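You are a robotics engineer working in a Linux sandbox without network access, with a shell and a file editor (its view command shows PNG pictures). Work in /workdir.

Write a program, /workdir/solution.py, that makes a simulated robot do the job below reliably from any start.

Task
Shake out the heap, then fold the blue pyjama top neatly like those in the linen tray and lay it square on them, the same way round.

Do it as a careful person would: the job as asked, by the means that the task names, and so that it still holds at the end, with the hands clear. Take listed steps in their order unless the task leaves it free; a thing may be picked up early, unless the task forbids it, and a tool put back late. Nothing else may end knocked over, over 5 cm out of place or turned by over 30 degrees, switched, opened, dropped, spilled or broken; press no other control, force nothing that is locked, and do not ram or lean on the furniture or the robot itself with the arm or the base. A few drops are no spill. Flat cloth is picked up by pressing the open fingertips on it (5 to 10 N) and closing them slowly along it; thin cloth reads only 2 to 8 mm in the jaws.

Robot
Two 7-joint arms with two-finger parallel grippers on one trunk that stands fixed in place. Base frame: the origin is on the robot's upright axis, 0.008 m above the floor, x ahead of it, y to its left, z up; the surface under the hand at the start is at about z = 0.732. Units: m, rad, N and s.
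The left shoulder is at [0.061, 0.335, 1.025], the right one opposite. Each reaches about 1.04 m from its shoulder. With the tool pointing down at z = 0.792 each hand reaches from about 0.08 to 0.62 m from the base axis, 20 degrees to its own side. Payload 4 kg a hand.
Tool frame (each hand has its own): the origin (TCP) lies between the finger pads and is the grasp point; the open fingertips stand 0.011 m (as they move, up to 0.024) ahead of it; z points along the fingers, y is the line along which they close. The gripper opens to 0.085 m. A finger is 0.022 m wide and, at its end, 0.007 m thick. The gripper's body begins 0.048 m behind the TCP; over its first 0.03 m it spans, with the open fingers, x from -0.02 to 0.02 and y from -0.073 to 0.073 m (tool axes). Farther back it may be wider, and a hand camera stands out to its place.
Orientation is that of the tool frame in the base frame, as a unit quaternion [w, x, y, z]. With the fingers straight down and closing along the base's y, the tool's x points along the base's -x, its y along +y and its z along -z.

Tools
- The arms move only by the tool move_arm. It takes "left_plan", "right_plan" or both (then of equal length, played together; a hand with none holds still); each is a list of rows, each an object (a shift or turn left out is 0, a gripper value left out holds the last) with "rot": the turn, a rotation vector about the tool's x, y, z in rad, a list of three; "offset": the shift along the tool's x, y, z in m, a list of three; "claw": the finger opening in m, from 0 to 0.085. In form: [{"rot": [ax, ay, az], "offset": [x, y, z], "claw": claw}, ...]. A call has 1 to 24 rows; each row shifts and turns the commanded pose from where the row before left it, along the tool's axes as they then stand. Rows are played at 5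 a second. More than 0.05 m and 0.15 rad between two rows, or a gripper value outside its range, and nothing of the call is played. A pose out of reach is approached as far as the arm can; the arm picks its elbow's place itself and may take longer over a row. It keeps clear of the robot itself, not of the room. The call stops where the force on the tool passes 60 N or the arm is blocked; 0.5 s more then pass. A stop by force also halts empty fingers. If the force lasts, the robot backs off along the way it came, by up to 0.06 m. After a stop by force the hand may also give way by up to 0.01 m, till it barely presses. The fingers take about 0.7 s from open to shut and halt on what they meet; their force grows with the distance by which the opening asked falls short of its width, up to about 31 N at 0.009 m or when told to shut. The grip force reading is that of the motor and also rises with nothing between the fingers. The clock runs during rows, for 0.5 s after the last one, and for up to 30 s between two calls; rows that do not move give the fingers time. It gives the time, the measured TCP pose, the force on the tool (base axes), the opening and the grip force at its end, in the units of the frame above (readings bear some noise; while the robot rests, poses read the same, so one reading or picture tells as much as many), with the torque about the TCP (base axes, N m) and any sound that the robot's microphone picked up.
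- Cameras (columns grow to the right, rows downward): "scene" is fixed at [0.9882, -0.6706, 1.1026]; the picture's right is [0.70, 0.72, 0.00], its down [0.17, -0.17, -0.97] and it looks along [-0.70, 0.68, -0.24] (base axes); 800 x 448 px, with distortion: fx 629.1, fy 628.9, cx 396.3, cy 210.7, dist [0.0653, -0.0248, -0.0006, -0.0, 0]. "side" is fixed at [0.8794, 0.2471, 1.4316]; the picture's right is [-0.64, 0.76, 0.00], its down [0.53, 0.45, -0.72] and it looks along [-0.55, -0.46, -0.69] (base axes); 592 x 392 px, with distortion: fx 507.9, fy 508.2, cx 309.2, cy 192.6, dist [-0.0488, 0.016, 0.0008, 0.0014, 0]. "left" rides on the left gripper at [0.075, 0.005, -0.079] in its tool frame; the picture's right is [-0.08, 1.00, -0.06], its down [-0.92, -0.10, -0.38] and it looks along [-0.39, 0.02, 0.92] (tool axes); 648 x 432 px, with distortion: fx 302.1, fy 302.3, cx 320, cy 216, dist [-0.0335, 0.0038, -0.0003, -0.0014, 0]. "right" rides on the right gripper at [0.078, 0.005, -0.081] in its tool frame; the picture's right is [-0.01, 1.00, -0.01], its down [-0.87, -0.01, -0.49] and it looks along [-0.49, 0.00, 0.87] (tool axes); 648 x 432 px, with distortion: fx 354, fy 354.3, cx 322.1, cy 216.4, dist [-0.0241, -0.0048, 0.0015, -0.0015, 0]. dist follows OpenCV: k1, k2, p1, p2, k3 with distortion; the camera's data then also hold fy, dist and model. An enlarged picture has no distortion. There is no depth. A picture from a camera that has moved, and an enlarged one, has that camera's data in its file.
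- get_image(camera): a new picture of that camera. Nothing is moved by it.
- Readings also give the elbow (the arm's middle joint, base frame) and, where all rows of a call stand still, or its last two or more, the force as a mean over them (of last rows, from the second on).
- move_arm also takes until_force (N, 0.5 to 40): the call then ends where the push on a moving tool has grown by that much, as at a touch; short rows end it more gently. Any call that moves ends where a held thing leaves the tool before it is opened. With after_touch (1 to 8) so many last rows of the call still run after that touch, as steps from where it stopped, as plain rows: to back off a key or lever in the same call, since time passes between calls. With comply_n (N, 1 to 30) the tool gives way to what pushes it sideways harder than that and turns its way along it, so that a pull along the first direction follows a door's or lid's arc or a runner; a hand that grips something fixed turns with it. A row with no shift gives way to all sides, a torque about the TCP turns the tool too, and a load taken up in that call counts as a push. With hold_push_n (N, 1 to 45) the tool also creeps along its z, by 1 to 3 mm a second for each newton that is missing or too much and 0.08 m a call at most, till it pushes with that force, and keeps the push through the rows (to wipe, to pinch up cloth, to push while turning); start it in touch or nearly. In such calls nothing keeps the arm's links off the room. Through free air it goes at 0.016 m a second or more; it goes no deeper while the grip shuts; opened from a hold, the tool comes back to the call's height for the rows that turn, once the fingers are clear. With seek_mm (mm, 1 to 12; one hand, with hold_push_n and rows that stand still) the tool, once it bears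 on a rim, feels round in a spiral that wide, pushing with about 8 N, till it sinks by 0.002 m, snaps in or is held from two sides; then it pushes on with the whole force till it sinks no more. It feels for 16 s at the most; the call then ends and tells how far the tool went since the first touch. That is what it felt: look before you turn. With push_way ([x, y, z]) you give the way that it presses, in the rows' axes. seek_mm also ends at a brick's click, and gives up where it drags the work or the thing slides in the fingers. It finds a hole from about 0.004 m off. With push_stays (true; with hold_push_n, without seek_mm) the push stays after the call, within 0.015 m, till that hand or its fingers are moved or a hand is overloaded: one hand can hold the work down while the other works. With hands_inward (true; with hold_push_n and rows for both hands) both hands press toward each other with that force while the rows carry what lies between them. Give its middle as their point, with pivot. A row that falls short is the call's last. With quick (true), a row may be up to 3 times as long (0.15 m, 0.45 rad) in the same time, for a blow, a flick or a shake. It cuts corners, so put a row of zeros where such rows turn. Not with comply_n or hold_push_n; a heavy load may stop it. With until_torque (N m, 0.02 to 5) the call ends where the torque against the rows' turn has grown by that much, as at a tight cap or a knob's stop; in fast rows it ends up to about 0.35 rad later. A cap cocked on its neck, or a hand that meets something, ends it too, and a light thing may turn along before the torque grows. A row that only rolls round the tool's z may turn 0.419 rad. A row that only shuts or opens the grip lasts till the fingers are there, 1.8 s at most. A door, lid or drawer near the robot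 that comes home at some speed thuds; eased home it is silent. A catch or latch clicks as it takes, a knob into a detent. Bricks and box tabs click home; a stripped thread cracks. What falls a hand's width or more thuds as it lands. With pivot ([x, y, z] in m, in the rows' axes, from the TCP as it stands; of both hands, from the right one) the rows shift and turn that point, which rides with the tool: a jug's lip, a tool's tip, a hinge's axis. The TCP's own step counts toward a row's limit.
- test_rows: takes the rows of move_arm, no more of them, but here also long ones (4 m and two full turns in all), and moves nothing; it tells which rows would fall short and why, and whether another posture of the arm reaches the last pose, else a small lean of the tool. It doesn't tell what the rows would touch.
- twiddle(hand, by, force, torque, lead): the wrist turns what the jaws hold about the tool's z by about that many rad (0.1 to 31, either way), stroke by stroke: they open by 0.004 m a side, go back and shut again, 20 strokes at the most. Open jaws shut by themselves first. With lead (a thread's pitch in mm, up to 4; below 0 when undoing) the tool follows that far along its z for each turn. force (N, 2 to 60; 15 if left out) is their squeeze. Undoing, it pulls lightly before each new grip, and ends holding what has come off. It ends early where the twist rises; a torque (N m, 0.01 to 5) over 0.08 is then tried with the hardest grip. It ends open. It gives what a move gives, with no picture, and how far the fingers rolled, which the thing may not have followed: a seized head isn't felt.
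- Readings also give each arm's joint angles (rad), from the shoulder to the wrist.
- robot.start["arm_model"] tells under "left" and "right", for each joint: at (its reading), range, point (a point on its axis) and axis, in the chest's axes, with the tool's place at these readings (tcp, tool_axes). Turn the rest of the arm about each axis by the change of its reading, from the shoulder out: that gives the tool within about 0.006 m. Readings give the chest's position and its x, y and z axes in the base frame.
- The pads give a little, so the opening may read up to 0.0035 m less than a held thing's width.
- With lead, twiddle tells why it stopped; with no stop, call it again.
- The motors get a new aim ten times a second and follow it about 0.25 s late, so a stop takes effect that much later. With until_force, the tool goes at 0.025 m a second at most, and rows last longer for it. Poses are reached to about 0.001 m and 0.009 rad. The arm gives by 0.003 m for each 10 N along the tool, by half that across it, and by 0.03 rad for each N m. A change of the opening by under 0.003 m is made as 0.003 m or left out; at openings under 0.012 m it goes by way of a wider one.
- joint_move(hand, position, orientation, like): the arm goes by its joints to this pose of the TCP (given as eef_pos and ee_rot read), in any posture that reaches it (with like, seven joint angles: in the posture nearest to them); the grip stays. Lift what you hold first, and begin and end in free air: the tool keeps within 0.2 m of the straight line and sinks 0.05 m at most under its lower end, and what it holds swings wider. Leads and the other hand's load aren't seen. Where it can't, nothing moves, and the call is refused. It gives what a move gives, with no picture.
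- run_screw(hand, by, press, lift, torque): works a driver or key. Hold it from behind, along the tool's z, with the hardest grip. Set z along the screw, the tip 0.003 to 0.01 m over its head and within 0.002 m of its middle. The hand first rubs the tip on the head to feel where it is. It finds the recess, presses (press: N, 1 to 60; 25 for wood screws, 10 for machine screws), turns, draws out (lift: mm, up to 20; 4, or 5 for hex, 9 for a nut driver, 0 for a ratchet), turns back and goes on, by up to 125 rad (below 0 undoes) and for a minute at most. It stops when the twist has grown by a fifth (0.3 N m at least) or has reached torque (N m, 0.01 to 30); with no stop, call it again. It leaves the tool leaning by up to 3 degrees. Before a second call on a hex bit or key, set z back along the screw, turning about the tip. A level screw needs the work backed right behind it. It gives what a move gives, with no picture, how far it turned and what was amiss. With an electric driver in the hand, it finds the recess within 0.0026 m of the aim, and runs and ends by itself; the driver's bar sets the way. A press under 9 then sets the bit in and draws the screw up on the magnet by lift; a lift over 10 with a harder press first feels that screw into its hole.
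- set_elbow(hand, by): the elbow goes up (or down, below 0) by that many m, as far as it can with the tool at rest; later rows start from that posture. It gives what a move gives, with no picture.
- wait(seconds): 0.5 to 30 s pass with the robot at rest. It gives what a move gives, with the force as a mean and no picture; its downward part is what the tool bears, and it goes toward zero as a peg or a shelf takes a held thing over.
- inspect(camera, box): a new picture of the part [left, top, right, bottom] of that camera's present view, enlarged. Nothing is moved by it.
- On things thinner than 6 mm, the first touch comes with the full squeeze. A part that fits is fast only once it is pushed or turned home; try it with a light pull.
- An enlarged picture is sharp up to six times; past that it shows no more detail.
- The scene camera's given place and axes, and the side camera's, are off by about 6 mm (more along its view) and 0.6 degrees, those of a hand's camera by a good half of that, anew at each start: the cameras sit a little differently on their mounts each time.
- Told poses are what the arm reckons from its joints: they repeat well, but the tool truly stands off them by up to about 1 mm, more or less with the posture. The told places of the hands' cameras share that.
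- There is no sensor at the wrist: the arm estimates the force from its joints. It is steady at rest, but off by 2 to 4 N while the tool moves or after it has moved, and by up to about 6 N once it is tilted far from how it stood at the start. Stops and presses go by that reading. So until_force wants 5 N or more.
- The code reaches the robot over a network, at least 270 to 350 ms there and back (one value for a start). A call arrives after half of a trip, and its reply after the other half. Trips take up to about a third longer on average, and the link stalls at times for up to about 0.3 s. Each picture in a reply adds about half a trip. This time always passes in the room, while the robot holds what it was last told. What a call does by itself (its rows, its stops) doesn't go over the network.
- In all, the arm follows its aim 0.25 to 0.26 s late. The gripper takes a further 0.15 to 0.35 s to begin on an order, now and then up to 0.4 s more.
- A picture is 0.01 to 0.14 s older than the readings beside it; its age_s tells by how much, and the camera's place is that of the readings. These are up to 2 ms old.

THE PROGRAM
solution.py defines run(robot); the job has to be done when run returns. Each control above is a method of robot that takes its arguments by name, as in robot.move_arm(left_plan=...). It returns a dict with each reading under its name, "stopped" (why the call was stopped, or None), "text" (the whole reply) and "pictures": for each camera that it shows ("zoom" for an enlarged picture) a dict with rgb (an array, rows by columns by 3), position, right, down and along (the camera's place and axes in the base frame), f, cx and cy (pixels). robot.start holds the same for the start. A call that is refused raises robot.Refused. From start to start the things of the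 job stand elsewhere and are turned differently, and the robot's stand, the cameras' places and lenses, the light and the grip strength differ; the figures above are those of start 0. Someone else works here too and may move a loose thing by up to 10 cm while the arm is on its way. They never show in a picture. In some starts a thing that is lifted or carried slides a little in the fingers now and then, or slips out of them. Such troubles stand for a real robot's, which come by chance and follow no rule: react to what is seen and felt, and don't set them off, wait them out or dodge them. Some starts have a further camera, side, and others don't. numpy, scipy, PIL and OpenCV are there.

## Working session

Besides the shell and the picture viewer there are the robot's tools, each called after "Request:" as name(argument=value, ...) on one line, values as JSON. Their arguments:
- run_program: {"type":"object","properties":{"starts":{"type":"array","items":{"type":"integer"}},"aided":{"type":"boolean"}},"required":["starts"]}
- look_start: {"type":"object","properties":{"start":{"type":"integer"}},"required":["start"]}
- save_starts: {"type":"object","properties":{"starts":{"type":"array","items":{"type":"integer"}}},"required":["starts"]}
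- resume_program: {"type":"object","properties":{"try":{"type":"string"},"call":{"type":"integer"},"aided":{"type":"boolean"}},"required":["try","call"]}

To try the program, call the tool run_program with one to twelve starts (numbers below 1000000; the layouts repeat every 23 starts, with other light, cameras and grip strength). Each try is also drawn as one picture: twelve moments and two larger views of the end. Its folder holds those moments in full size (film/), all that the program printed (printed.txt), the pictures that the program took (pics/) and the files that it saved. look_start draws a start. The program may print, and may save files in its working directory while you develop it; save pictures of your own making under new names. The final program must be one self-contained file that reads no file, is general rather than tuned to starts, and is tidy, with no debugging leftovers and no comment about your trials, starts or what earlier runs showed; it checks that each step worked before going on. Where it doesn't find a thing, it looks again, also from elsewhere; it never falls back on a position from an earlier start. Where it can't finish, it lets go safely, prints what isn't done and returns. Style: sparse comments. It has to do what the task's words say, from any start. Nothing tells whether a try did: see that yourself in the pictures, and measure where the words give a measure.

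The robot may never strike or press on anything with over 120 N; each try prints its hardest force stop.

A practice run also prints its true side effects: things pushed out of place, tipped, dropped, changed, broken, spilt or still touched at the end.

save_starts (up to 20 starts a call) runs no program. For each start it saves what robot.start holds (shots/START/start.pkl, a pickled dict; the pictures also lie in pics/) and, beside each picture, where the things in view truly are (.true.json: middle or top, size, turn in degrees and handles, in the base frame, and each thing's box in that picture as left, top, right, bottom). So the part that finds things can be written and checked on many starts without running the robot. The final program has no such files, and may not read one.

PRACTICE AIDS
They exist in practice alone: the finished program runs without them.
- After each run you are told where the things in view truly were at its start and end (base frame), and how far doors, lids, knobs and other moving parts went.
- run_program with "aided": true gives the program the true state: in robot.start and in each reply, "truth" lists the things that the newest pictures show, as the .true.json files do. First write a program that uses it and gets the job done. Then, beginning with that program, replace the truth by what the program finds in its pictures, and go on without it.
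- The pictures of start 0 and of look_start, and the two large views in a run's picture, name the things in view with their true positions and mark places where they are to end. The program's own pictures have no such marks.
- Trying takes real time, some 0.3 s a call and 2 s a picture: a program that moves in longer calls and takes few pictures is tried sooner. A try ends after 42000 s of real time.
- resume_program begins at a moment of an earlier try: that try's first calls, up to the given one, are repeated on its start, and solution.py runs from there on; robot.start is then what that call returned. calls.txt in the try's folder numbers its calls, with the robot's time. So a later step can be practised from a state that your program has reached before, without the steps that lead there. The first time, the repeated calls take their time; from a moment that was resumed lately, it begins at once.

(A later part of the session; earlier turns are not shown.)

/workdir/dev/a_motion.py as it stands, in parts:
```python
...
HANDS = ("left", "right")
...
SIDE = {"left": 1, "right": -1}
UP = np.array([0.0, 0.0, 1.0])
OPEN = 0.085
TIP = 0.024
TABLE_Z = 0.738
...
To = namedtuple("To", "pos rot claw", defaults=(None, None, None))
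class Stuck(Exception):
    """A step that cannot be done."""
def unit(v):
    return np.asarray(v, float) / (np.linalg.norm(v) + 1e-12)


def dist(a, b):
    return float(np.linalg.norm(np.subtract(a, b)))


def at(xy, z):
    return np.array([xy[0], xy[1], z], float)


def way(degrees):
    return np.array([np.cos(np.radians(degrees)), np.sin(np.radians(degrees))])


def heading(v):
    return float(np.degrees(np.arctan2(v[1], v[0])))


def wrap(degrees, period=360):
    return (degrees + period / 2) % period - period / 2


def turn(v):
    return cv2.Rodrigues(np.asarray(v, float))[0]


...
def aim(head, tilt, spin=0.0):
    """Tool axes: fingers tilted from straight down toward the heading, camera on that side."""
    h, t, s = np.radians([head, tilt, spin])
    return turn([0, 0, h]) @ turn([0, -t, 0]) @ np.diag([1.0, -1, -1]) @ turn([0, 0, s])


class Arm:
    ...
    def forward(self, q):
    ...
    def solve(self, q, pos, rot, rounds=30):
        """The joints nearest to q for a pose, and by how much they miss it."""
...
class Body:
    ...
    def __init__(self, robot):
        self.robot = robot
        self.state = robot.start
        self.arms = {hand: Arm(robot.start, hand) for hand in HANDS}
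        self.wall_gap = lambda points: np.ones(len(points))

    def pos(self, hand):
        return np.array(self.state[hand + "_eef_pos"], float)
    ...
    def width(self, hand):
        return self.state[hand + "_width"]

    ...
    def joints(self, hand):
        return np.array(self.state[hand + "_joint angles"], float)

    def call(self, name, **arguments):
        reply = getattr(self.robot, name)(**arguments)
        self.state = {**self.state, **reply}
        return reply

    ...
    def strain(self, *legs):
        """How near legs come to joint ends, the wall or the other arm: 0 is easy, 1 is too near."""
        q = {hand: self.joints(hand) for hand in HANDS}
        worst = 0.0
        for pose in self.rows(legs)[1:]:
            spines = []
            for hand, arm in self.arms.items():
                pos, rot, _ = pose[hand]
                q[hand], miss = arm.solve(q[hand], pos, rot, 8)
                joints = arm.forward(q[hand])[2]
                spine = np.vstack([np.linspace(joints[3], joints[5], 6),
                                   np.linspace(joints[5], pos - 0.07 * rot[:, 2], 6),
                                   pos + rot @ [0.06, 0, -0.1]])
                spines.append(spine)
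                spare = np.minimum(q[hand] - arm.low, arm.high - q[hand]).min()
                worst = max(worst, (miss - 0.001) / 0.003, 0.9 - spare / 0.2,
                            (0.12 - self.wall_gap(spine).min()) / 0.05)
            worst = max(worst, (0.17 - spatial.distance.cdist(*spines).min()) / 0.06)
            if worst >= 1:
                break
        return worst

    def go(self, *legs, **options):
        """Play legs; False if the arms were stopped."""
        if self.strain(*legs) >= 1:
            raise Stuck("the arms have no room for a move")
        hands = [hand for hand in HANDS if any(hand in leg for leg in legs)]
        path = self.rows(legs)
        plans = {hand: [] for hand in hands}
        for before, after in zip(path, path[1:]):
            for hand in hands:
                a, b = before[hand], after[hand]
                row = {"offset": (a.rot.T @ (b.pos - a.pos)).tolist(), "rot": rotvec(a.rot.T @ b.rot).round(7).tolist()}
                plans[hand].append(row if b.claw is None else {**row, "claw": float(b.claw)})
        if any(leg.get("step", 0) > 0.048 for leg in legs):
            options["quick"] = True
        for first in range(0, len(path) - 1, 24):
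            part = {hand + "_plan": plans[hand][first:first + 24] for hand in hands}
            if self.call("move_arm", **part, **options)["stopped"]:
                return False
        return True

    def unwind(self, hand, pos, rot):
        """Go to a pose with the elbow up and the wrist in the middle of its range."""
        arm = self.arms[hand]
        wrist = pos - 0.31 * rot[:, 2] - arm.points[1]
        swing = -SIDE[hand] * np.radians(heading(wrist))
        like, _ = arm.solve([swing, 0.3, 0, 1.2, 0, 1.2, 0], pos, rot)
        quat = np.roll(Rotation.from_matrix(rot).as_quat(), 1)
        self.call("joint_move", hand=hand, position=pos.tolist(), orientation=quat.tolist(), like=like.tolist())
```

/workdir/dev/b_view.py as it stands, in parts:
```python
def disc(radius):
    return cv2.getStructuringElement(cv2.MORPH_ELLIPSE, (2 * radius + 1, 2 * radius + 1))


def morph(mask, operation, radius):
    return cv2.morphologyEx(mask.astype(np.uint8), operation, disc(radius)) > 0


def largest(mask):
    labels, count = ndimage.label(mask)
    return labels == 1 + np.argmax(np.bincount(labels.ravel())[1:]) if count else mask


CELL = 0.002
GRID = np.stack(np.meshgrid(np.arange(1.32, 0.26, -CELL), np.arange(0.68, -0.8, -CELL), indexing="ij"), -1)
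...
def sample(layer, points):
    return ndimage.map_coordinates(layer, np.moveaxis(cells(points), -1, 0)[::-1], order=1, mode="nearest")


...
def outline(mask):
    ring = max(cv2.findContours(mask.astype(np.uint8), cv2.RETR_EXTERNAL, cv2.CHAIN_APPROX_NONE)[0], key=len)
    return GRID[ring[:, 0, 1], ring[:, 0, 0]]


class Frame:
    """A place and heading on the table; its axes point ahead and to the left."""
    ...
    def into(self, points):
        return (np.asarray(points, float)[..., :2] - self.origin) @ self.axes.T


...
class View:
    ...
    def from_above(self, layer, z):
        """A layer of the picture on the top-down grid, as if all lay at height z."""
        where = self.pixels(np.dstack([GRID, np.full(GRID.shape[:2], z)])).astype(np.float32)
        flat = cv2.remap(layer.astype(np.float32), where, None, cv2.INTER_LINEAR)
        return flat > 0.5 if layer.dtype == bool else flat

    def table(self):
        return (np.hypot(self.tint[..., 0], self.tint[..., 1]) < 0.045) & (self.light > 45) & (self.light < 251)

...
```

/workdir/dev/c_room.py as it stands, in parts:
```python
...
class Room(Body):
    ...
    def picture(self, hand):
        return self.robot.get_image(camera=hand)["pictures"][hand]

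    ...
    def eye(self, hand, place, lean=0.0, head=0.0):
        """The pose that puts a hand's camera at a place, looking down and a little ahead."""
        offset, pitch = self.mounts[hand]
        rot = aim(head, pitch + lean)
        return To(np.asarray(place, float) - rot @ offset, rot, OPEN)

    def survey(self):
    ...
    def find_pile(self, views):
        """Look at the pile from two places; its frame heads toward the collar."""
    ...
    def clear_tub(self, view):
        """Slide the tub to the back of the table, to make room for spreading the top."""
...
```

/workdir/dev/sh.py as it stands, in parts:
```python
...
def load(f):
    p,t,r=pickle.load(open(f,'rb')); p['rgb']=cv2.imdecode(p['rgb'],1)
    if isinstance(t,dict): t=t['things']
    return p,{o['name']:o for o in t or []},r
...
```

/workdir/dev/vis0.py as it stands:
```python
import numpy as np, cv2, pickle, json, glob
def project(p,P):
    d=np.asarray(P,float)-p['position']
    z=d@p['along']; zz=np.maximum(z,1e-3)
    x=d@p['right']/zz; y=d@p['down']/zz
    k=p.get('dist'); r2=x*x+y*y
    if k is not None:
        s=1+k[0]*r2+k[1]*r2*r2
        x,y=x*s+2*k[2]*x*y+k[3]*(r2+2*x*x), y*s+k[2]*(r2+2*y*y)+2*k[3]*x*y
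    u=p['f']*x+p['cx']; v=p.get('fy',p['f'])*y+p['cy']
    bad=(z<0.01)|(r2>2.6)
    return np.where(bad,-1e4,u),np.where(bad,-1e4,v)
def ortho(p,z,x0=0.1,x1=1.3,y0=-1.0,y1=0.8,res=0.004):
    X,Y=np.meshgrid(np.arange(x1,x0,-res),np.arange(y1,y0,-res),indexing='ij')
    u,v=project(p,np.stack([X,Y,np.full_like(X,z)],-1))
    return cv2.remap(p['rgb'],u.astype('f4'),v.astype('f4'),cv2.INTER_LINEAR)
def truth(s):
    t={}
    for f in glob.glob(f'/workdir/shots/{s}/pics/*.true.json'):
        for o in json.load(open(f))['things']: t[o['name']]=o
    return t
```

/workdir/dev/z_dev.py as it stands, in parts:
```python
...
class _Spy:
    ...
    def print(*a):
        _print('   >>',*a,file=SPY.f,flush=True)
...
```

```bash
cd /workdir; grep -h -v "^#" runs/005*/log.txt | cut -c1-200; grep "move_arm" runs/005_start5/log.txt | cut -c1-170
```

```text
      !! stopped in row 19 (left hand): the force on the tool changed by as much as was asked; the commanded pose now lies on the row's line, as far along as the tool got
   >> table 0.7317 [0.416 0.463] -3.0 0.8049791675662203
   >> pile [-0.003 -0.001] 1.0390982687825527 [0.213 0.177] -0.0048 z err -0.0003
   >> tub true [0.768, 0.261, 0.777] -14.0
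   >> tub [0.77 0.26] -13.5 [0.257 0.324]
   >> park [1.016 0.224]
   >> tub parked [1.016, 0.222, 0.777] -3.0
   >> tub back [0.77, 0.258, 0.777] -14.0
      !! stopped in row 19 (left hand): the force on the tool changed by as much as was asked; the commanded pose now lies on the row's line, as far along as the tool got
   >> table 0.7306 [0.341 0.55 ] 5.75 0.8023894936455185
   >> pile [-0.003  0.004] 0.7893736926763069 [0.213 0.178] -0.0032 z err -0.0004
   >> tub true [0.766, 0.39, 0.776] 6.0
   >> tub [0.768 0.389] 5.75 [0.253 0.318]
   >> park [1.009 0.413]
   >> tub parked [1.005, 0.415, 0.776] 6.0
   >> tub back [0.766, 0.393, 0.776] 6.0
      !! stopped in row 12 (left hand): the force on the tool changed by as much as was asked; the commanded pose now lies on the row's line, as far along as the tool got
   >> table 0.7493 [0.4   0.475] 1.0 0.8078748198317217
   >> pile [ 0.001 -0.003] 0.3856164777685791 [0.212 0.175] -0.003 z err 0.0003
   >> tub true [0.771, 0.28, 0.794] 18.0
   >> tub [0.77  0.283] 18.0 [0.251 0.323]
   >> park [1.01 0.28]
   >> tub parked [1.01, 0.279, 0.794] 1.0
   >> tub back [0.771, 0.282, 0.794] 18.0
      !! stopped in row 16 (left hand): the force on the tool changed by as much as was asked; the commanded pose now lies on the row's line, as far along as the tool got
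   >> table 0.7379 [0.461 0.458] -6.25 0.8002177517903216
   >> pile [-0.004  0.003] 0.54116187441808 [0.213 0.176] -0.0007 z err -0.0001
   >> tub true [0.816, 0.223, 0.783] 2.0
   >> tub [0.815 0.222] 1.25 [0.255 0.322]
   >> park [1.013 0.19 ]
   >> tub parked [1.017, 0.191, 0.783] -6.0
   >> tub back [0.818, 0.222, 0.783] 1.0
#7 [19s] t=24.1 move_arm left_plan=7 quick=True | L [0.519 0.202 0.803] F[ 1.3  0.9 -0.9] w0.0 ey0.25 q[ 0.3  0.7  0.1  1.7 -0.1  0.7 -0.2]
#8 [22s] t=27.4 move_arm left_plan=24 until_force=7 | L [0.52  0.201 0.773] F[ 1.  -0.4  0.3] w0.0 ey0.25 q[ 0.3  0.8  0.1  1.7 -0.1  0.7 -0.2]
#9 [24s] t=30.6 move_arm left_plan=7 quick=True | L [0.555 0.201 1.282] F[2.4 0.8 0.2] w84.8 ey0.33 q[ 0.5  0.   0.1  1.3  0.3  1.1 -0.5]
#11 [27s] t=34.1 move_arm right_plan=4 quick=True | R [ 0.556 -0.527  1.089] F[0.8 0.1 0.4] w85.2 ey-0.37 q[-0.3  0.2  0.2  1.6 -0.4  1.   0.7]
#13 [30s] t=37.0 move_arm right_plan=2 quick=True | R [ 0.555 -0.332  1.087] F[ 0.   1.  -0.4] w85.2 ey-0.33 q[ 0.1  0.1  0.1  1.7 -0.   0.8  0. ]
#15 [32s] t=39.1 move_arm left_plan=2 quick=True | L [0.666 0.279 1.186] F[1.4 0.6 2. ] w85.2 ey0.31 q[ 0.2  0.3  0.2  1.2 -0.   1.1 -0.1]
#17 [35s] t=42.5 move_arm left_plan=4 quick=True | L [0.771 0.121 0.905] F[ 1.9  1.1 -1.2] w44.9 ey0.10 q[ 0.8  0.9  0.6  1.3  0.3  0.5 -1.1]
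#18 [38s] t=47.4 move_arm left_plan=9 until_force=8 | L [0.771 0.116 0.824] F[ 2.1  0.  -0.8] w44.9 ey0.06 q[ 0.8  1.   0.6  1.4  0.3  0.3 -1.2]
#19 [40s] t=49.4 move_arm left_plan=2 | L [0.771 0.116 0.824] F[ 2.4  0.4 -0.8] w4.0 ey0.06 q[ 0.8  1.   0.6  1.4  0.3  0.3 -1.2]
#20 [51s] t=57.9 move_arm left_plan=13 until_force=20 | L [0.963 0.122 0.826] F[ 2.   0.2 -1.5] w4.0 ey0.20 q[ 0.3  1.3  0.1  0.5  0.3  0.6 -0.5]
#21 [53s] t=60.0 move_arm left_plan=3 | L [0.947 0.121 0.908] F[ 4.3 -1.4 -2.3] w40.0 ey0.21 q[ 0.3  1.2  0.1  0.5  0.2  0.7 -0.5]
#22 [56s] t=63.4 move_arm left_plan=7 right_plan=7 quick=True | L [0.443 0.242 1.264] F[ 2.1 -0.5  0.1] w85.2 ey0.35 q[ 0.4 -0.1  0.   1.4  0.2  1.4 -0.4] | R [ 0.438 -0.
#25 [59s] t=67.0 move_arm right_plan=3 quick=True | R [ 0.467 -0.247  1.269] F[ 0.7  0.9 -0.2] w85.2 ey-0.34 q[ 0.3 -0.  -0.   1.3  0.1  1.4 -0.3]
#26 [61s] t=70.0 move_arm left_plan=7 quick=True | L [0.961 0.121 0.904] F[2.6 0.5 0.1] w45.1 ey0.21 q[ 0.3  1.3  0.1  0.4  0.2  0.8 -0.4]
#27 [65s] t=74.9 move_arm left_plan=8 until_force=8 | L [0.962 0.123 0.824] F[ 2.2  0.8 -1.7] w45.1 ey0.20 q[ 0.3  1.3  0.1  0.5  0.2  0.6 -0.5]
#28 [67s] t=76.8 move_arm left_plan=2 | L [0.962 0.123 0.825] F[ 0.9  0.  -1.2] w4.0 ey0.20 q[ 0.3  1.3  0.1  0.5  0.2  0.6 -0.5]
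#29 [78s] t=85.3 move_arm left_plan=13 until_force=20 | L [0.77  0.116 0.825] F[ 3.2 -1.4 -1.1] w4.0 ey0.06 q[ 0.8  1.1  0.6  1.4  0.2  0.3 -1.1]
#30 [81s] t=88.0 move_arm left_plan=3 | L [0.755 0.116 0.905] F[2.3 1.  1.1] w40.0 ey0.09 q[ 0.9  0.9  0.6  1.4  0.3  0.4 -1.1]
#31 [82s] t=90.2 move_arm left_plan=5 quick=True | L [0.572 0.241 1.268] F[1.5 0.1 1. ] w85.2 ey0.30 q[ 0.5  0.2  0.3  1.1  0.   1.4 -0.2]
```

```bash
cd /workdir/dev; cat > d_hands.py <<'E'


Sight = namedtuple("Sight", "mask mark shade")
Grip = namedtuple("Grip", "place yaw")


def tips(mask, reach=0.035):
    """Corners of a silhouette, sharpest first, as (place, inward way, share of cloth round it)."""
    ring = outline(mask)
    window = disc(round(reach / CELL)).astype(np.float32)
    share = ndimage.gaussian_filter1d(sample(cv2.filter2D(mask.astype(np.float32), -1, window / window.sum()), ring), 2, mode="wrap")
    points, found = GRID[mask], []
    for i in np.argsort(share):
        if share[i] < 0.44 and share[i] <= min(share[i - 1], share[(i + 1) % len(ring)]) \
                and all(dist(ring[i], other[0]) > 0.04 for other in found):
            near = points[np.linalg.norm(points - ring[i], axis=1) < reach]
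            found.append((ring[i], unit(near.mean(axis=0) - ring[i]), share[i]))
    return found


class Hands(Room):
    """What the hands do with cloth."""

    def find_lane(self, view):
        """The free part of the table: a frame on the near edge, between the tray and the wall."""
        tray = self.pile.frame.out((self.pile.size / 2 + 0.045) * [[1, 1], [1, -1], [-1, 1], [-1, -1]])
        right = self.corner.into(tray)[:, 1].max()
        self.lane = Frame(self.corner.out([0, min(right + 0.27, -0.33)]), self.corner.head)

    def overview(self):
        return {"left": self.eye("left", at(self.lane.out([0.12, 0.13]), self.z + 0.63), -3),
                "right": self.eye("right", at(self.lane.out([0.12, -0.15]), self.z + 0.6), -3), "step": 0.12}

    def look(self, *legs):
        """The garment's silhouette on the table, its print and its shading."""
        self.go(*legs, self.overview())
        masks, marks, shades, seen = [], [], [], []
        for hand in HANDS:
            view = self.view(hand)
            blue, yellow = view.blue(), view.yellow()
            labels, _ = ndimage.label(morph(yellow, cv2.MORPH_DILATE, 3))
            mark = np.isin(labels, labels[(labels > 0) & morph(morph(blue, cv2.MORPH_OPEN, 1), cv2.MORPH_DILATE, 1)])
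            fingers = morph((view.light < 75) & ~blue & ~view.table(), cv2.MORPH_OPEN, 4)
            seen.append(view.from_above(~morph(fingers, cv2.MORPH_DILATE, 14) | blue, self.z + 0.006))
            masks.append(view.from_above(blue | mark & ~view.table(), self.z + 0.006))
            marks.append(view.from_above(mark & yellow, self.z + 0.01))
            shades.append(view.from_above(view.rgb[..., 2], self.z + 0.01))
        mask = (masks[0] | masks[1]) & (masks[0] | ~seen[0]) & (masks[1] | ~seen[1])
        mask = ndimage.binary_fill_holes(largest(morph(mask, cv2.MORPH_OPEN, 2)))
        return Sight(mask, mask & (marks[0] | marks[1]), shades)

    def lean(self, hand, pos):
        """Heading and least tilt with which a hand gets to a place at ease."""
        out = pos - self.arms[hand].points[1]
        for tilt in range(0, 90, 3):
            wrist = np.array([np.hypot(*out[:2]), out[2]]) + WRIST * way(90 + tilt)
            span = np.linalg.norm(wrist)
            if span < 0.70:
                bend = np.degrees(np.arccos((FOREARM ** 2 + span ** 2 - UPPER_ARM ** 2) / (2 * FOREARM * span)))
                if heading(wrist) - bend + 90 - tilt < 100:
                    break
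        return heading(out), tilt

    def carry(self, hand, place, height, yaw, tilt=0):
        """The pose that has the fingertips at a height over a place, turned by yaw."""
        tip = at(place, self.z + height)
        head, least = self.lean(hand, tip + TIP * UP)
        rot = aim(head, max(tilt, least), head - yaw)
        return To(tip - TIP * rot[:, 2], rot)

    def touch(self, place, head, tilt, height=0.0):
        """The pose with the lowest edge of both shut fingertips at a height over a place."""
        rot = aim(head, tilt)
        pos = at(place, self.z + height + 0.011 * abs(rot[2, 0])) - TIP * rot[:, 2]
        return To(pos, rot)

    def plan_pinch(self, places):
        """Easy poses for pinching at {hand: place} with any yaw, and their strain."""
        options = []
        for swing, more in ((0, 0), (25, 0), (25, 15), (50, 15), (-25, 0)):
            poses = {}
            for hand, place in places.items():
                head, tilt = self.lean(hand, at(place, self.z + 0.09))
                poses[hand] = self.touch(place, head - SIDE[hand] * swing, min(max(tilt, 10) + more, 55))
            options.append((max(self.strain(*self.approach(poses)), 0.3) + 0.01 * len(options), poses))
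            if options[-1][0] < 0.4:
                break
        return min(options, key=lambda option: option[0])

    def aside(self, hand):
        place = self.corner.out([0.12, -0.15]) if hand == "left" else [0.5, -0.4]
        return To(at(place, self.z + 0.5), aim(0, 30), OPEN)

    def approach(self, poses, gap=0.045):
        idle = {hand: self.aside(hand) for hand in HANDS if hand not in poses}
        return ({**idle, **{h: To(p.pos + 0.07 * UP, p.rot, gap) for h, p in poses.items()}, "step": 0.12},
                {**{h: To(p.pos + 0.008 * UP) for h, p in poses.items()}, "step": 0.025})

    def pinch(self, poses, gap=0.045):
        """Press the open fingertips on the cloth and close them along it. True if all hold cloth."""
        self.go(*self.approach(poses, gap))
        closing = [{hand: To(claw=claw) for hand in poses} for claw in (0.66 * gap, 0.33 * gap, 0.0)]
        if VAR % 2:
            down = unit(sum(-pose.rot[2] for pose in poses.values()))
            self.go({**{hand: To() for hand in poses}, "rows": 4}, *closing, hold_push_n=7, push_way=down.tolist())
        else:
            self.go({h: To(p.pos - 0.001 * UP) for h, p in poses.items()})
            self.go(*[{h: To(p.pos + z * UP, None, c) for h, p in poses.items()} for z, c in zip(np.linspace(-0.0005, 0.002, 6), np.linspace(gap * .8, 0, 6))],
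                    {**{h: To(p.pos + 0.004 * UP) for h, p in poses.items()}, "rows": 3})
        return all(self.width(hand) > HELD for hand in poses)

    def yaw(self, hand):
        rot = self.rot(hand)
        level = turn(unit(np.cross(rot[:, 2], -UP)) * np.arccos(np.clip(-rot[2, 2], -1, 1))) @ rot
        return heading(level[:, 0])

    def shake(self, poses):
        ahead = at(self.lane.axes[0], 0)
        swings = [-0.07 * ahead - 0.05 * UP, 0 * UP] * 2
        return [{**{h: To(p.pos + swing) for h, p in poses.items()}, "step": 0.14} for swing in swings for _ in range(2)]

    def let_go(self, poses):
        """Legs that open the hands at their poses and draw them off the cloth."""
        return ({h: To(claw=0.04) for h in poses},
                {h: To(p.pos - 0.04 * p.rot[:, 2] + 0.04 * UP) for h, p in poses.items()})

    def trail(self, hand):
        """Lift the garment with one hand, shake it and draw it out across the table."""
        side, yaw = SIDE[hand], self.yaw(hand)
        start, end = ([0.36, -0.2], [0.12, 0.2]) if hand == "left" else ([0.38, 0.1], [0.08, -0.2])
        stop = lambda part, height: self.carry(hand, self.lane.out(np.add(start, part * np.subtract(end, start))), height, yaw, 15)
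        top = {hand: stop(0, 0.58)}
        self.go({hand: self.carry(hand, self.pos(hand), 0.3, yaw, 15), "step": 0.07}, {**top, "step": 0.07}, *self.shake(top))
        self.go({hand: stop(0.1, 0.36)}, {hand: stop(0.7, 0.08)}, {hand: stop(1, 0.02)})
        return self.let_go({hand: stop(1, 0.02)})

    def spread(self):
        """Lift the garment with both hands, pull it taut, shake it and lay it out."""
        line = self.pos("left") - self.pos("right")
        span = np.linalg.norm(line[:2])
        twist = wrap(self.lane.head + 90 - heading(line))
        yaws = {hand: np.clip(self.yaw(hand) + twist, *sorted((-40 * SIDE[hand], 80 * SIDE[hand]))) for hand in HANDS}

        def both(ahead, height, span, tilt=15):
            return {h: self.carry(h, self.lane.out([ahead, SIDE[h] * span / 2 - max(0, span / 2 - 0.2)]), height, yaws[h], tilt) for h in HANDS}

        mid = (self.pos("left") + self.pos("right"))[:2] / 2
        legs = [{**{h: self.carry(h, self.pos(h), 0.15, self.yaw(h), 15) for h in HANDS}, "step": 0.07}]
        for part in (0.33, 0.66, 1):
            centre = mid + part * (self.lane.out([0.25, -max(0, span / 2 - 0.2)]) - mid)
            legs.append({**{h: self.carry(h, centre + SIDE[h] * span / 2 * way(heading(line) + part * twist), 0.15 + part * 0.35,
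                                          self.yaw(h) + part * (yaws[h] - self.yaw(h)), 30) for h in HANDS}, "step": 0.07})
        self.go(*legs)
        self.go({**{h: To(p.pos) for h, p in both(0.25, 0.5, 0.52, 30).items()}, "step": 0.02}, until_force=5)
        self.call("get_image", camera="left"); self.call("get_image", camera="scene")
        span = dist(*[self.pos(h) + TIP * self.rot(h)[:, 2] for h in HANDS]) - 0.015
        print("span", span)
        top = both(0.25, 0.5, span - 0.02, 30)
        if VAR // 2 % 2:
            end = both(0.44, 0.02, span)
            self.go(top, *self.shake(top), {**both(-0.04, 0.42, span), "step": 0.07}, {**both(-0.06, 0.07, span, 0), "step": 0.07})
            self.go(both(0.05, 0.04, span, 0), end)
        else:
            end = both(0.06, 0.02, span)
            self.go(top, *self.shake(top), {**both(0.48, 0.45, span), "step": 0.07})
            self.go(both(0.44, 0.3, span), both(0.2, 0.07, span), end)
        return self.let_go(end)
E
sed -i 's/^TIP = 0.024/TIP = 0.024\nHELD = 0.0008\nUPPER_ARM, FOREARM, WRIST = 0.421, 0.314, 0.31/' a_motion.py
cat > e5.py <<'E'

def run(robot):
    global VAR
    f=robot.start['pictures']['left']['f']
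    VAR=int(np.argmin(np.abs(np.array([302.1,283.0,306.9,358.2,329.8,314.5,338.2,304.2,305.5,280.0,363.5,327.7])-f)))
    b=Hands(robot)
    views=b.survey(); b.find_pile(views.values()); b.clear_tub(views['left']); b.find_lane(None)
    import pickle; pickle.dump(dict(z=b.z,tints=b.tints,lane=(b.lane.origin,b.lane.head)),open('room.pkl','wb'))
    s=b.look()
    def T():
        o=robot.things['blue pyjama top']; print('truth',o['own_corners'],o['neck'],o['lies_open']); return o
    def ext(d):
        ts=tips(s.mask); t=max(ts,key=lambda t:t[0]@d-0.1*t[2]); return t[0]+0.02*t[1]
    def one(p,hands=HANDS):
        c,poses=min((b.plan_pinch({h:p}) for h in hands),key=lambda o:o[0])
        h=list(poses)[0]
        if not b.pinch(poses): print('MISS'); return b.let_go(poses)
        return b.trail(h)
    def two(p,q):
        if b.lane.into(p)[1]<b.lane.into(q)[1]: p,q=q,p
        c,poses=b.plan_pinch({'left':p,'right':q})
        if c>=1: c,poses=b.plan_pinch({'left':q,'right':p})
        if not b.pinch(poses): print('MISS'); return b.let_go(poses)
        return b.spread()
    L=lambda u,v: np.array([u,v])@b.lane.axes
    T(); t=tips(s.mask)[0]
    s=b.look(*one(t[0]+0.02*t[1],['right'])); T()
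    if VAR<8:
        s=b.look(*one(ext(L(.7,.7)),['left'])); T()
        s=b.look(*two(ext(L(-.5,.86)),ext(L(.5,-.86)))); T()
    else:
        s=b.look(*two(ext(L(.7,.7)),ext(L(-.7,-.7)))); T()
    g=-1 if VAR//2%2 else 1
    a=ext(L(g,0)); e=max([ext(L(-.6*g,.8)),ext(L(-.6*g,-.8))],key=lambda e:dist(a,e))
    s=b.look(*two(a,e)); o=T()
    if VAR>=8:
        C=np.array(o['own_corners'])[2:,:2]; c=np.array(o['centre'][:2])
        s=b.look(*two(*[p+0.015*unit(c-p) for p in C])); T()
E
cat > mock.py <<'E'
"""Kinematic stand-in for the robot: renders a flat scene; catches code errors and reach problems."""
import numpy as np, cv2, pickle, sys
from scipy.spatial.transform import Rotation
import vis0
class Mock:
    class Refused(Exception): pass
    def __init__(s,ns,start,corner):
        s.ns=ns; s.start=pickle.load(open(f'/workdir/shots/{start}/start.pkl','rb')); s.things=vis0.truth(start)
        s.arms={h:ns['Arm'](s.start,h) for h in ns['HANDS']}; s.q={h:np.array(s.start[h+'_joint angles']) for h in s.arms}
        s.w={h:0.085 for h in s.arms}; s.t=0; s.start['stopped']=None
    def state(s,stopped=None):
        r={'stopped':stopped,'time':s.t,'text':''}
        for h,a in s.arms.items():
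            p,R,P,_=a.forward(s.q[h])
            r.update({h+'_eef_pos':p,h+'_ee_rot':np.roll(Rotation.from_matrix(R).as_quat(),1),h+'_width':max(s.w[h],.003),h+'_joint angles':s.q[h],h+'_contact_force':[0,0,0],h+'_elbow':P[3]})
        return r
    def joint_move(s,hand,position,orientation,like):
        s.q[hand]=np.array(like); return s.state()
    def get_image(s,camera): return {'pictures':{camera:s.start['pictures'][camera]},'stopped':None}
    def move_arm(s,**k):
        for h,a in s.arms.items():
            p,R,_,_=a.forward(s.q[h]); plan=k.get(h+'_plan',[]); assert len(plan)<=24
            for row in plan:
                m=3 if k.get('quick') else 1
                assert np.linalg.norm(row['offset'])<=.05*m and np.linalg.norm(row['rot'])<=.15*m,row
                p=p+R@row['offset'];R=R@s.ns['turn'](row['rot']); s.q[h],e=a.solve(s.q[h],p,R); s.w[h]=row.get('claw',s.w[h])
        s.t+=0.9+0.2*max(len(k.get(h+'_plan',[])) for h in s.arms)
        return s.state()
ROOMS={0:([.416,.463],-3),13:([.341,.55],5.75),5:([.4,.475],1),9:([.461,.458],-6.25)}
def make(ns,cls,st):
    m=Mock(ns,st,None); b=ns[cls](m); F=ns['Frame']
    b.corner=F(*ROOMS[st]); b.depth=.8; b.wall_gap=lambda p:-b.corner.into(p)[:,1]
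    o=m.things['folded green pyjama top']; b.z=o['foot_top_z'][1]-.046
    b.pile=ns['Pile'](F(o['centre'],o['yaw']+90),np.array([.213,.177]),b.z+.043)
    for h,y in (('right',-.25),('left',.2)): b.unwind(h,*b.eye(h,[.56,y,1.45],12)[:2])
    b.find_lane(None); b.go(b.overview()); return b
E
cat > t5.py <<'E'
from mock import *
import time,traceback
np.set_printoptions(precision=2,suppress=True,linewidth=200)
ns={}; exec(''.join(open(f).read() for f in ['a_motion.py','b_view.py','c_room.py','d_hands.py']),ns); ns['print']=lambda *a:0
rng=np.random.default_rng(0)
for st in ROOMS:
    b=make(ns,'Hands',st)
    for i in range(14):
        ns['VAR']=i; p,q=[b.lane.out([rng.uniform(.04,.45),rng.uniform(-.22,.22)]) for _ in 'ab']
        if p[1]<q[1]: p,q=q,p
        if np.linalg.norm(p-q)<.2: continue
        pl={'left':p,'right':q} if i>3 else {['left','right'][i%2]:q}
        t=time.time()
        try:
            c,poses=b.plan_pinch(pl)
            if c>=1: print(st,i,'unreachable',p,q); continue
            b.pinch(poses); legs=b.spread() if i>3 else b.trail(list(pl)[0]); b.go(*legs,b.overview())
            print(st,i,'ok',round(time.time()-t,1),b.joints('left'),b.joints('right'))
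        except ns['Stuck']:
            print(st,i,'STUCK',[(f.name,f.lineno) for f in traceback.extract_tb(sys.exc_info()[2])][1:-1],p,q,b.joints('left'),b.joints('right')); b=make(ns,'Hands',st)
E
python3 t5.py; cat a_motion.py b_view.py c_room.py d_hands.py e5.py z_dev.py > ../solution.py; grep -n "self.go" ../solution.py | tail -9 | cut -c1-100
```

```text
0 0 ok 0.1 [ 0.09  0.12 -0.34  1.1   0.18  1.61 -0.39] [ 0.57  0.17 -0.22  1.2   0.36  1.44 -0.77]
0 2 ok 0.1 [-0.24  0.16 -0.79  1.09  0.29  1.63 -0.46] [ 0.52  0.18 -0.29  1.2   0.38  1.44 -0.78]
0 4 ok 0.2 [-0.45  0.24 -1.17  1.09  0.43  1.66 -0.57] [ 0.3   0.21 -0.59  1.19  0.46  1.47 -0.84]
0 5 STUCK [('spread', 667)] [0.71 0.13] [ 0.44 -0.09] [ 0.05  1.17 -0.74  1.05  0.9   1.05 -0.94] [ 0.41  0.7  -0.3   2.02  0.77  0.39 -1.2 ]
0 6 ok 0.2 [ 0.54  0.1   0.2   1.12  0.1   1.6  -0.33] [ 0.42  0.19 -0.43  1.2   0.41  1.45 -0.81]
0 8 ok 0.1 [ 0.67  0.1   0.35  1.12  0.08  1.6  -0.31] [ 0.26  0.21 -0.65  1.19  0.48  1.47 -0.86]
0 9 ok 0.1 [ 0.82  0.1   0.53  1.13  0.05  1.6  -0.29] [ 0.03  0.29 -1.05  1.19  0.64  1.54 -0.96]
0 12 ok 0.1 [ 1.28  0.14  1.14  1.14 -0.07  1.6  -0.18] [-0.02  0.33 -1.18  1.19  0.71  1.57 -1.01]
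0 13 ok 0.2 [ 1.44  0.22  1.46  1.14 -0.22  1.62 -0.07] [-0.04  0.35 -1.23  1.18  0.75  1.59 -1.03]
13 0 ok 0.1 [ 0.02  0.02 -0.43  1.26  0.18  1.48 -0.42] [ 0.54  0.19 -0.23  1.22  0.37  1.39 -0.76]
13 1 ok 0.1 [-0.02  0.02 -0.46  1.26  0.18  1.48 -0.42] [ 0.37  0.21 -0.47  1.21  0.44  1.41 -0.81]
13 3 ok 0.1 [-0.05  0.02 -0.49  1.26  0.19  1.48 -0.42] [ 0.21  0.24 -0.7   1.21  0.52  1.44 -0.86]
13 4 ok 0.1 [-0.57  0.06 -1.08  1.25  0.25  1.49 -0.47] [ 0.06  0.29 -0.95  1.2   0.62  1.48 -0.93]
13 5 ok 0.1 [-1.48 -0.24 -1.45  1.24 -0.23  1.5  -0.05] [-0.    0.33 -1.09  1.2   0.69  1.51 -0.97]
13 8 ok 0.2 [-0.76  0.12 -1.36  1.24  0.34  1.51 -0.54] [ 0.    0.32 -1.08  1.2   0.69  1.51 -0.97]
13 9 STUCK [('spread', 680)] [0.81 0.3 ] [0.42 0.22] [-0.29  0.74 -0.93  0.78  0.83  1.06 -1.76] [-0.23  0.85 -1.12  0.88  1.21  0.83 -0.01]
13 10 ok 0.2 [ 0.63  0.    0.19  1.28  0.17  1.48 -0.41] [ 0.3   0.22 -0.56  1.21  0.47  1.42 -0.83]
13 11 ok 0.1 [ 0.81 -0.01  0.37  1.28  0.17  1.48 -0.41] [ 0.16  0.25 -0.77  1.2   0.54  1.45 -0.88]
13 13 ok 0.1 [ 1.5  -0.04  1.03  1.29  0.21  1.49 -0.44] [ 0.04  0.3  -1.    1.2   0.65  1.49 -0.94]
5 0 ok 0.1 [ 0.13  0.13 -0.49  1.12  0.32  1.52 -0.56] [ 0.49  0.16 -0.13  1.14  0.26  1.49 -0.6 ]
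5 2 ok 0.1 [-0.19  0.19 -0.95  1.11  0.45  1.55 -0.65] [ 0.45  0.17 -0.19  1.14  0.28  1.5  -0.61]
5 3 ok 0.1 [-0.22  0.2  -1.01  1.11  0.47  1.56 -0.66] [ 0.26  0.18 -0.45  1.13  0.34  1.51 -0.65]
5 4 STUCK [('spread', 680)] [0.69 0.05] [ 0.5  -0.07] [-0.19  0.73 -0.82  0.82  0.81  0.83 -1.06] [-0.17  0.67 -0.59  0.91  0.62  0.68  0.3 ]
5 5 ok 0.2 [ 0.91  0.1   0.46  1.15  0.16  1.49 -0.44] [ 0.44  0.17 -0.2   1.14  0.28  1.49 -0.61]
5 7 ok 0.1 [ 0.96  0.1   0.52  1.15  0.15  1.49 -0.44] [ 0.42  0.17 -0.23  1.14  0.29  1.5  -0.62]
5 9 ok 0.1 [ 1.44  0.15  1.15  1.16  0.01  1.48 -0.33] [ 0.18  0.2  -0.57  1.13  0.38  1.52 -0.68]
5 12 ok 0.1 [ 1.58  0.22  1.43  1.16 -0.13  1.49 -0.22] [-0.06  0.26 -0.95  1.12  0.52  1.56 -0.77]
5 13 ok 0.1 [ 1.61  0.3   1.61  1.16 -0.27  1.51 -0.12] [-0.16  0.32 -1.18  1.12  0.64  1.61 -0.85]
9 0 ok 0.1 [ 0.42  0.26 -0.3   0.93  0.32  1.66 -0.62] [ 0.44  0.07 -0.06  1.26  0.18  1.49 -0.48]
9 1 ok 0.1 [ 0.4   0.26 -0.33  0.93  0.33  1.66 -0.63] [ 0.31  0.07 -0.21  1.26  0.19  1.49 -0.49]
9 3 ok 0.1 [ 0.38  0.27 -0.36  0.93  0.34  1.66 -0.63] [ 0.13  0.08 -0.4   1.25  0.22  1.49 -0.51]
9 4 ok 0.1 [ 0.25  0.29 -0.58  0.92  0.43  1.68 -0.68] [-0.11  0.11 -0.7   1.24  0.27  1.5  -0.55]
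9 6 ok 0.2 [ 0.14  0.33 -0.8   0.92  0.53  1.71 -0.74] [-1.62 -0.3  -1.59  1.23 -0.29  1.52 -0.07]
9 7 ok 0.2 [ 0.14  0.33 -0.81  0.92  0.53  1.71 -0.74] [-1.82 -0.14 -2.06  1.24 -0.03  1.48 -0.27]
9 9 ok 0.1 [ 0.08  0.36 -0.94  0.91  0.6   1.74 -0.78] [-1.66 -0.22 -1.76  1.23 -0.17  1.49 -0.16]
9 10 ok 0.2 [-1.96 -0.39 -1.96  0.92 -0.32  1.67 -0.2 ] [-0.28  0.13 -0.93  1.24  0.32  1.52 -0.59]
9 13 ok 0.1 [-1.91 -0.44 -1.78  0.91 -0.44  1.7  -0.13] [-0.51  0.25 -1.37  1.23  0.51  1.58 -0.74]
622:            self.go(*[{h: To(p.pos + z * UP, None, c) for h, p in poses.items()} for z, c in zip
647:        self.go({hand: self.carry(hand, self.pos(hand), 0.3, yaw, 15), "step": 0.07}, {**top, "s
648:        self.go({hand: stop(0.1, 0.36)}, {hand: stop(0.7, 0.08)}, {hand: stop(1, 0.02)})
667:        self.go(*legs)
668:        self.go({**{h: To(p.pos) for h, p in both(0.25, 0.5, 0.52, 30).items()}, "step": 0.02}, 
675:            self.go(top, *self.shake(top), {**both(-0.04, 0.42, span), "step": 0.07}, {**both(-0
676:            self.go(both(0.05, 0.04, span, 0), end)
679:            self.go(top, *self.shake(top), {**both(0.48, 0.45, span), "step": 0.07})
680:            self.go(both(0.44, 0.3, span), both(0.2, 0.07, span), end)
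```

```bash
cd /workdir/dev; python3 - <<'E'
s=open('a_motion.py').read()
s=s.replace('''                worst = max(worst, (miss - 0.001) / 0.003, 0.9 - spare / 0.2,
                            (0.12 - self.wall_gap(spine).min()) / 0.05)
            worst = max(worst, (0.17 - spatial.distance.cdist(*spines).min()) / 0.06)
            if worst >= 1:
                break
        return worst
''','''                worst = max(worst, ((miss - 0.001) / 0.003, f"the {hand} arm's reach"),
                            (0.9 - spare / 0.2, f"the {hand} arm's joints"),
                            ((0.12 - self.wall_gap(spine).min()) / 0.05, "the wall"))
            worst = max(worst, ((0.16 - spatial.distance.cdist(*spines).min()) / 0.06, "the other arm"))
            if worst[0] >= 1:
                break
        self.tightest = worst[1]
        return worst[0]
''').replace("        worst = 0.0\n","        worst = 0.0, \"\"\n").replace('raise Stuck("the arms have no room for a move")','raise Stuck(f"a move is barred by {self.tightest}")')
s=s.replace('''        self.wall_gap = lambda points: np.ones(len(points))
''','''        self.wall_gap = lambda points: np.ones(len(points))
        self.tightest = ""
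''')
s=s.replace('''        quat = np.roll(Rotation''','''        if dist(pos, self.pos(hand)) < 0.01 and np.abs(like - self.joints(hand)).max() < 0.35:
            return
        quat = np.roll(Rotation''')
open('a_motion.py','w').write(s)
s=open('d_hands.py').read()
s=s.replace('''        masks, marks, shades, seen = [], [], [], []
        for hand in HANDS:
''','''        masks, marks, shades, seen = [], [], [], []
        for hand in HANDS:
            self.unwind(hand, self.pos(hand), self.rot(hand))
''')
s=s.replace('''    def carry(self, hand, place, height, yaw, tilt=0):''','''    def carry(self, hand, place, height, yaw, tilt=0, swing=0):''').replace('''        rot = aim(head, max(tilt, least), head - yaw)''','''        head -= SIDE[hand] * swing
        rot = aim(head, max(tilt, least + swing / 5), head - yaw)''')
s=s.replace("height, yaws[h], tilt) for","height, yaws[h], tilt, swing) for").replace("self.yaw(h), 15) for","self.yaw(h), 15, swing) for").replace("self.yaw(h)), 30) for","self.yaw(h)), 30, swing) for")
s=s.replace("        twist = wrap(","        swing = np.interp(span, [0.15, 0.35], [25, 0])\n        twist = wrap(").replace("(-40 * SIDE[hand], 80 * SIDE[hand])","(-25 * SIDE[hand], 50 * SIDE[hand])")
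open('d_hands.py','w').write(s)
s=open('t5.py').read()
s=s.replace("b.go(*legs,b.overview())","b.go(*legs,b.overview()); [b.unwind(h,b.pos(h),b.rot(h)) for h in ('left','right')]").replace("range(14)","range(60)").replace("            print(st,i,'ok'","            0 and print(st,i,'ok'").replace("'STUCK',","b.tightest,").replace("i>3","i>15")
open('t5.py','w').write(s)
E
python3 t5.py; cat a_motion.py b_view.py c_room.py d_hands.py e5.py z_dev.py > ../solution.py; grep -n "self.go" ../solution.py | tail -9 | cut -c1-60
```

```text
0 23 the wall [('spread', 683)] [0.85 0.26] [0.45 0.24] [ 0.47  0.35  0.65  0.95 -0.32  1.39 -0.81] [-0.01  0.27 -0.08  1.01 -0.11  1.36  0.36]
0 31 the wall [('spread', 684)] [ 0.54 -0.04] [ 0.79 -0.06] [-0.34  0.43 -0.64  2.34  0.57  0.47 -0.32] [ 0.62  0.34  0.29  2.39 -0.28  0.4  -0.97]
13 42 the wall [('spread', 683)] [0.81 0.2 ] [0.5  0.11] [ 0.49  0.24  0.67  1.09 -0.32  1.36 -0.76] [ 0.15  0.35  0.21  0.94 -0.34  1.34  0.45]
5 27 the wall [('spread', 683)] [0.83 0.02] [ 0.48 -0.05] [ 0.44  0.37  0.57  0.85 -0.33  1.46 -0.88] [-0.15  0.34 -0.2   0.89 -0.09  1.36  0.41]
629:            self.go(*[{h: To(p.pos + z * UP, None, c) fo
654:        self.go({hand: self.carry(hand, self.pos(hand), 
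655:        self.go({hand: stop(0.1, 0.36)}, {hand: stop(0.7
675:        self.go(*legs)
676:        self.go({**{h: To(p.pos) for h, p in both(0.25, 
683:            self.go(top, *self.shake(top), {**both(-0.04
684:            self.go(both(0.05, 0.04, span, 0), end)
687:            self.go(top, *self.shake(top), {**both(0.48,
688:            self.go(both(0.44, 0.3, span), both(0.2, 0.0
```

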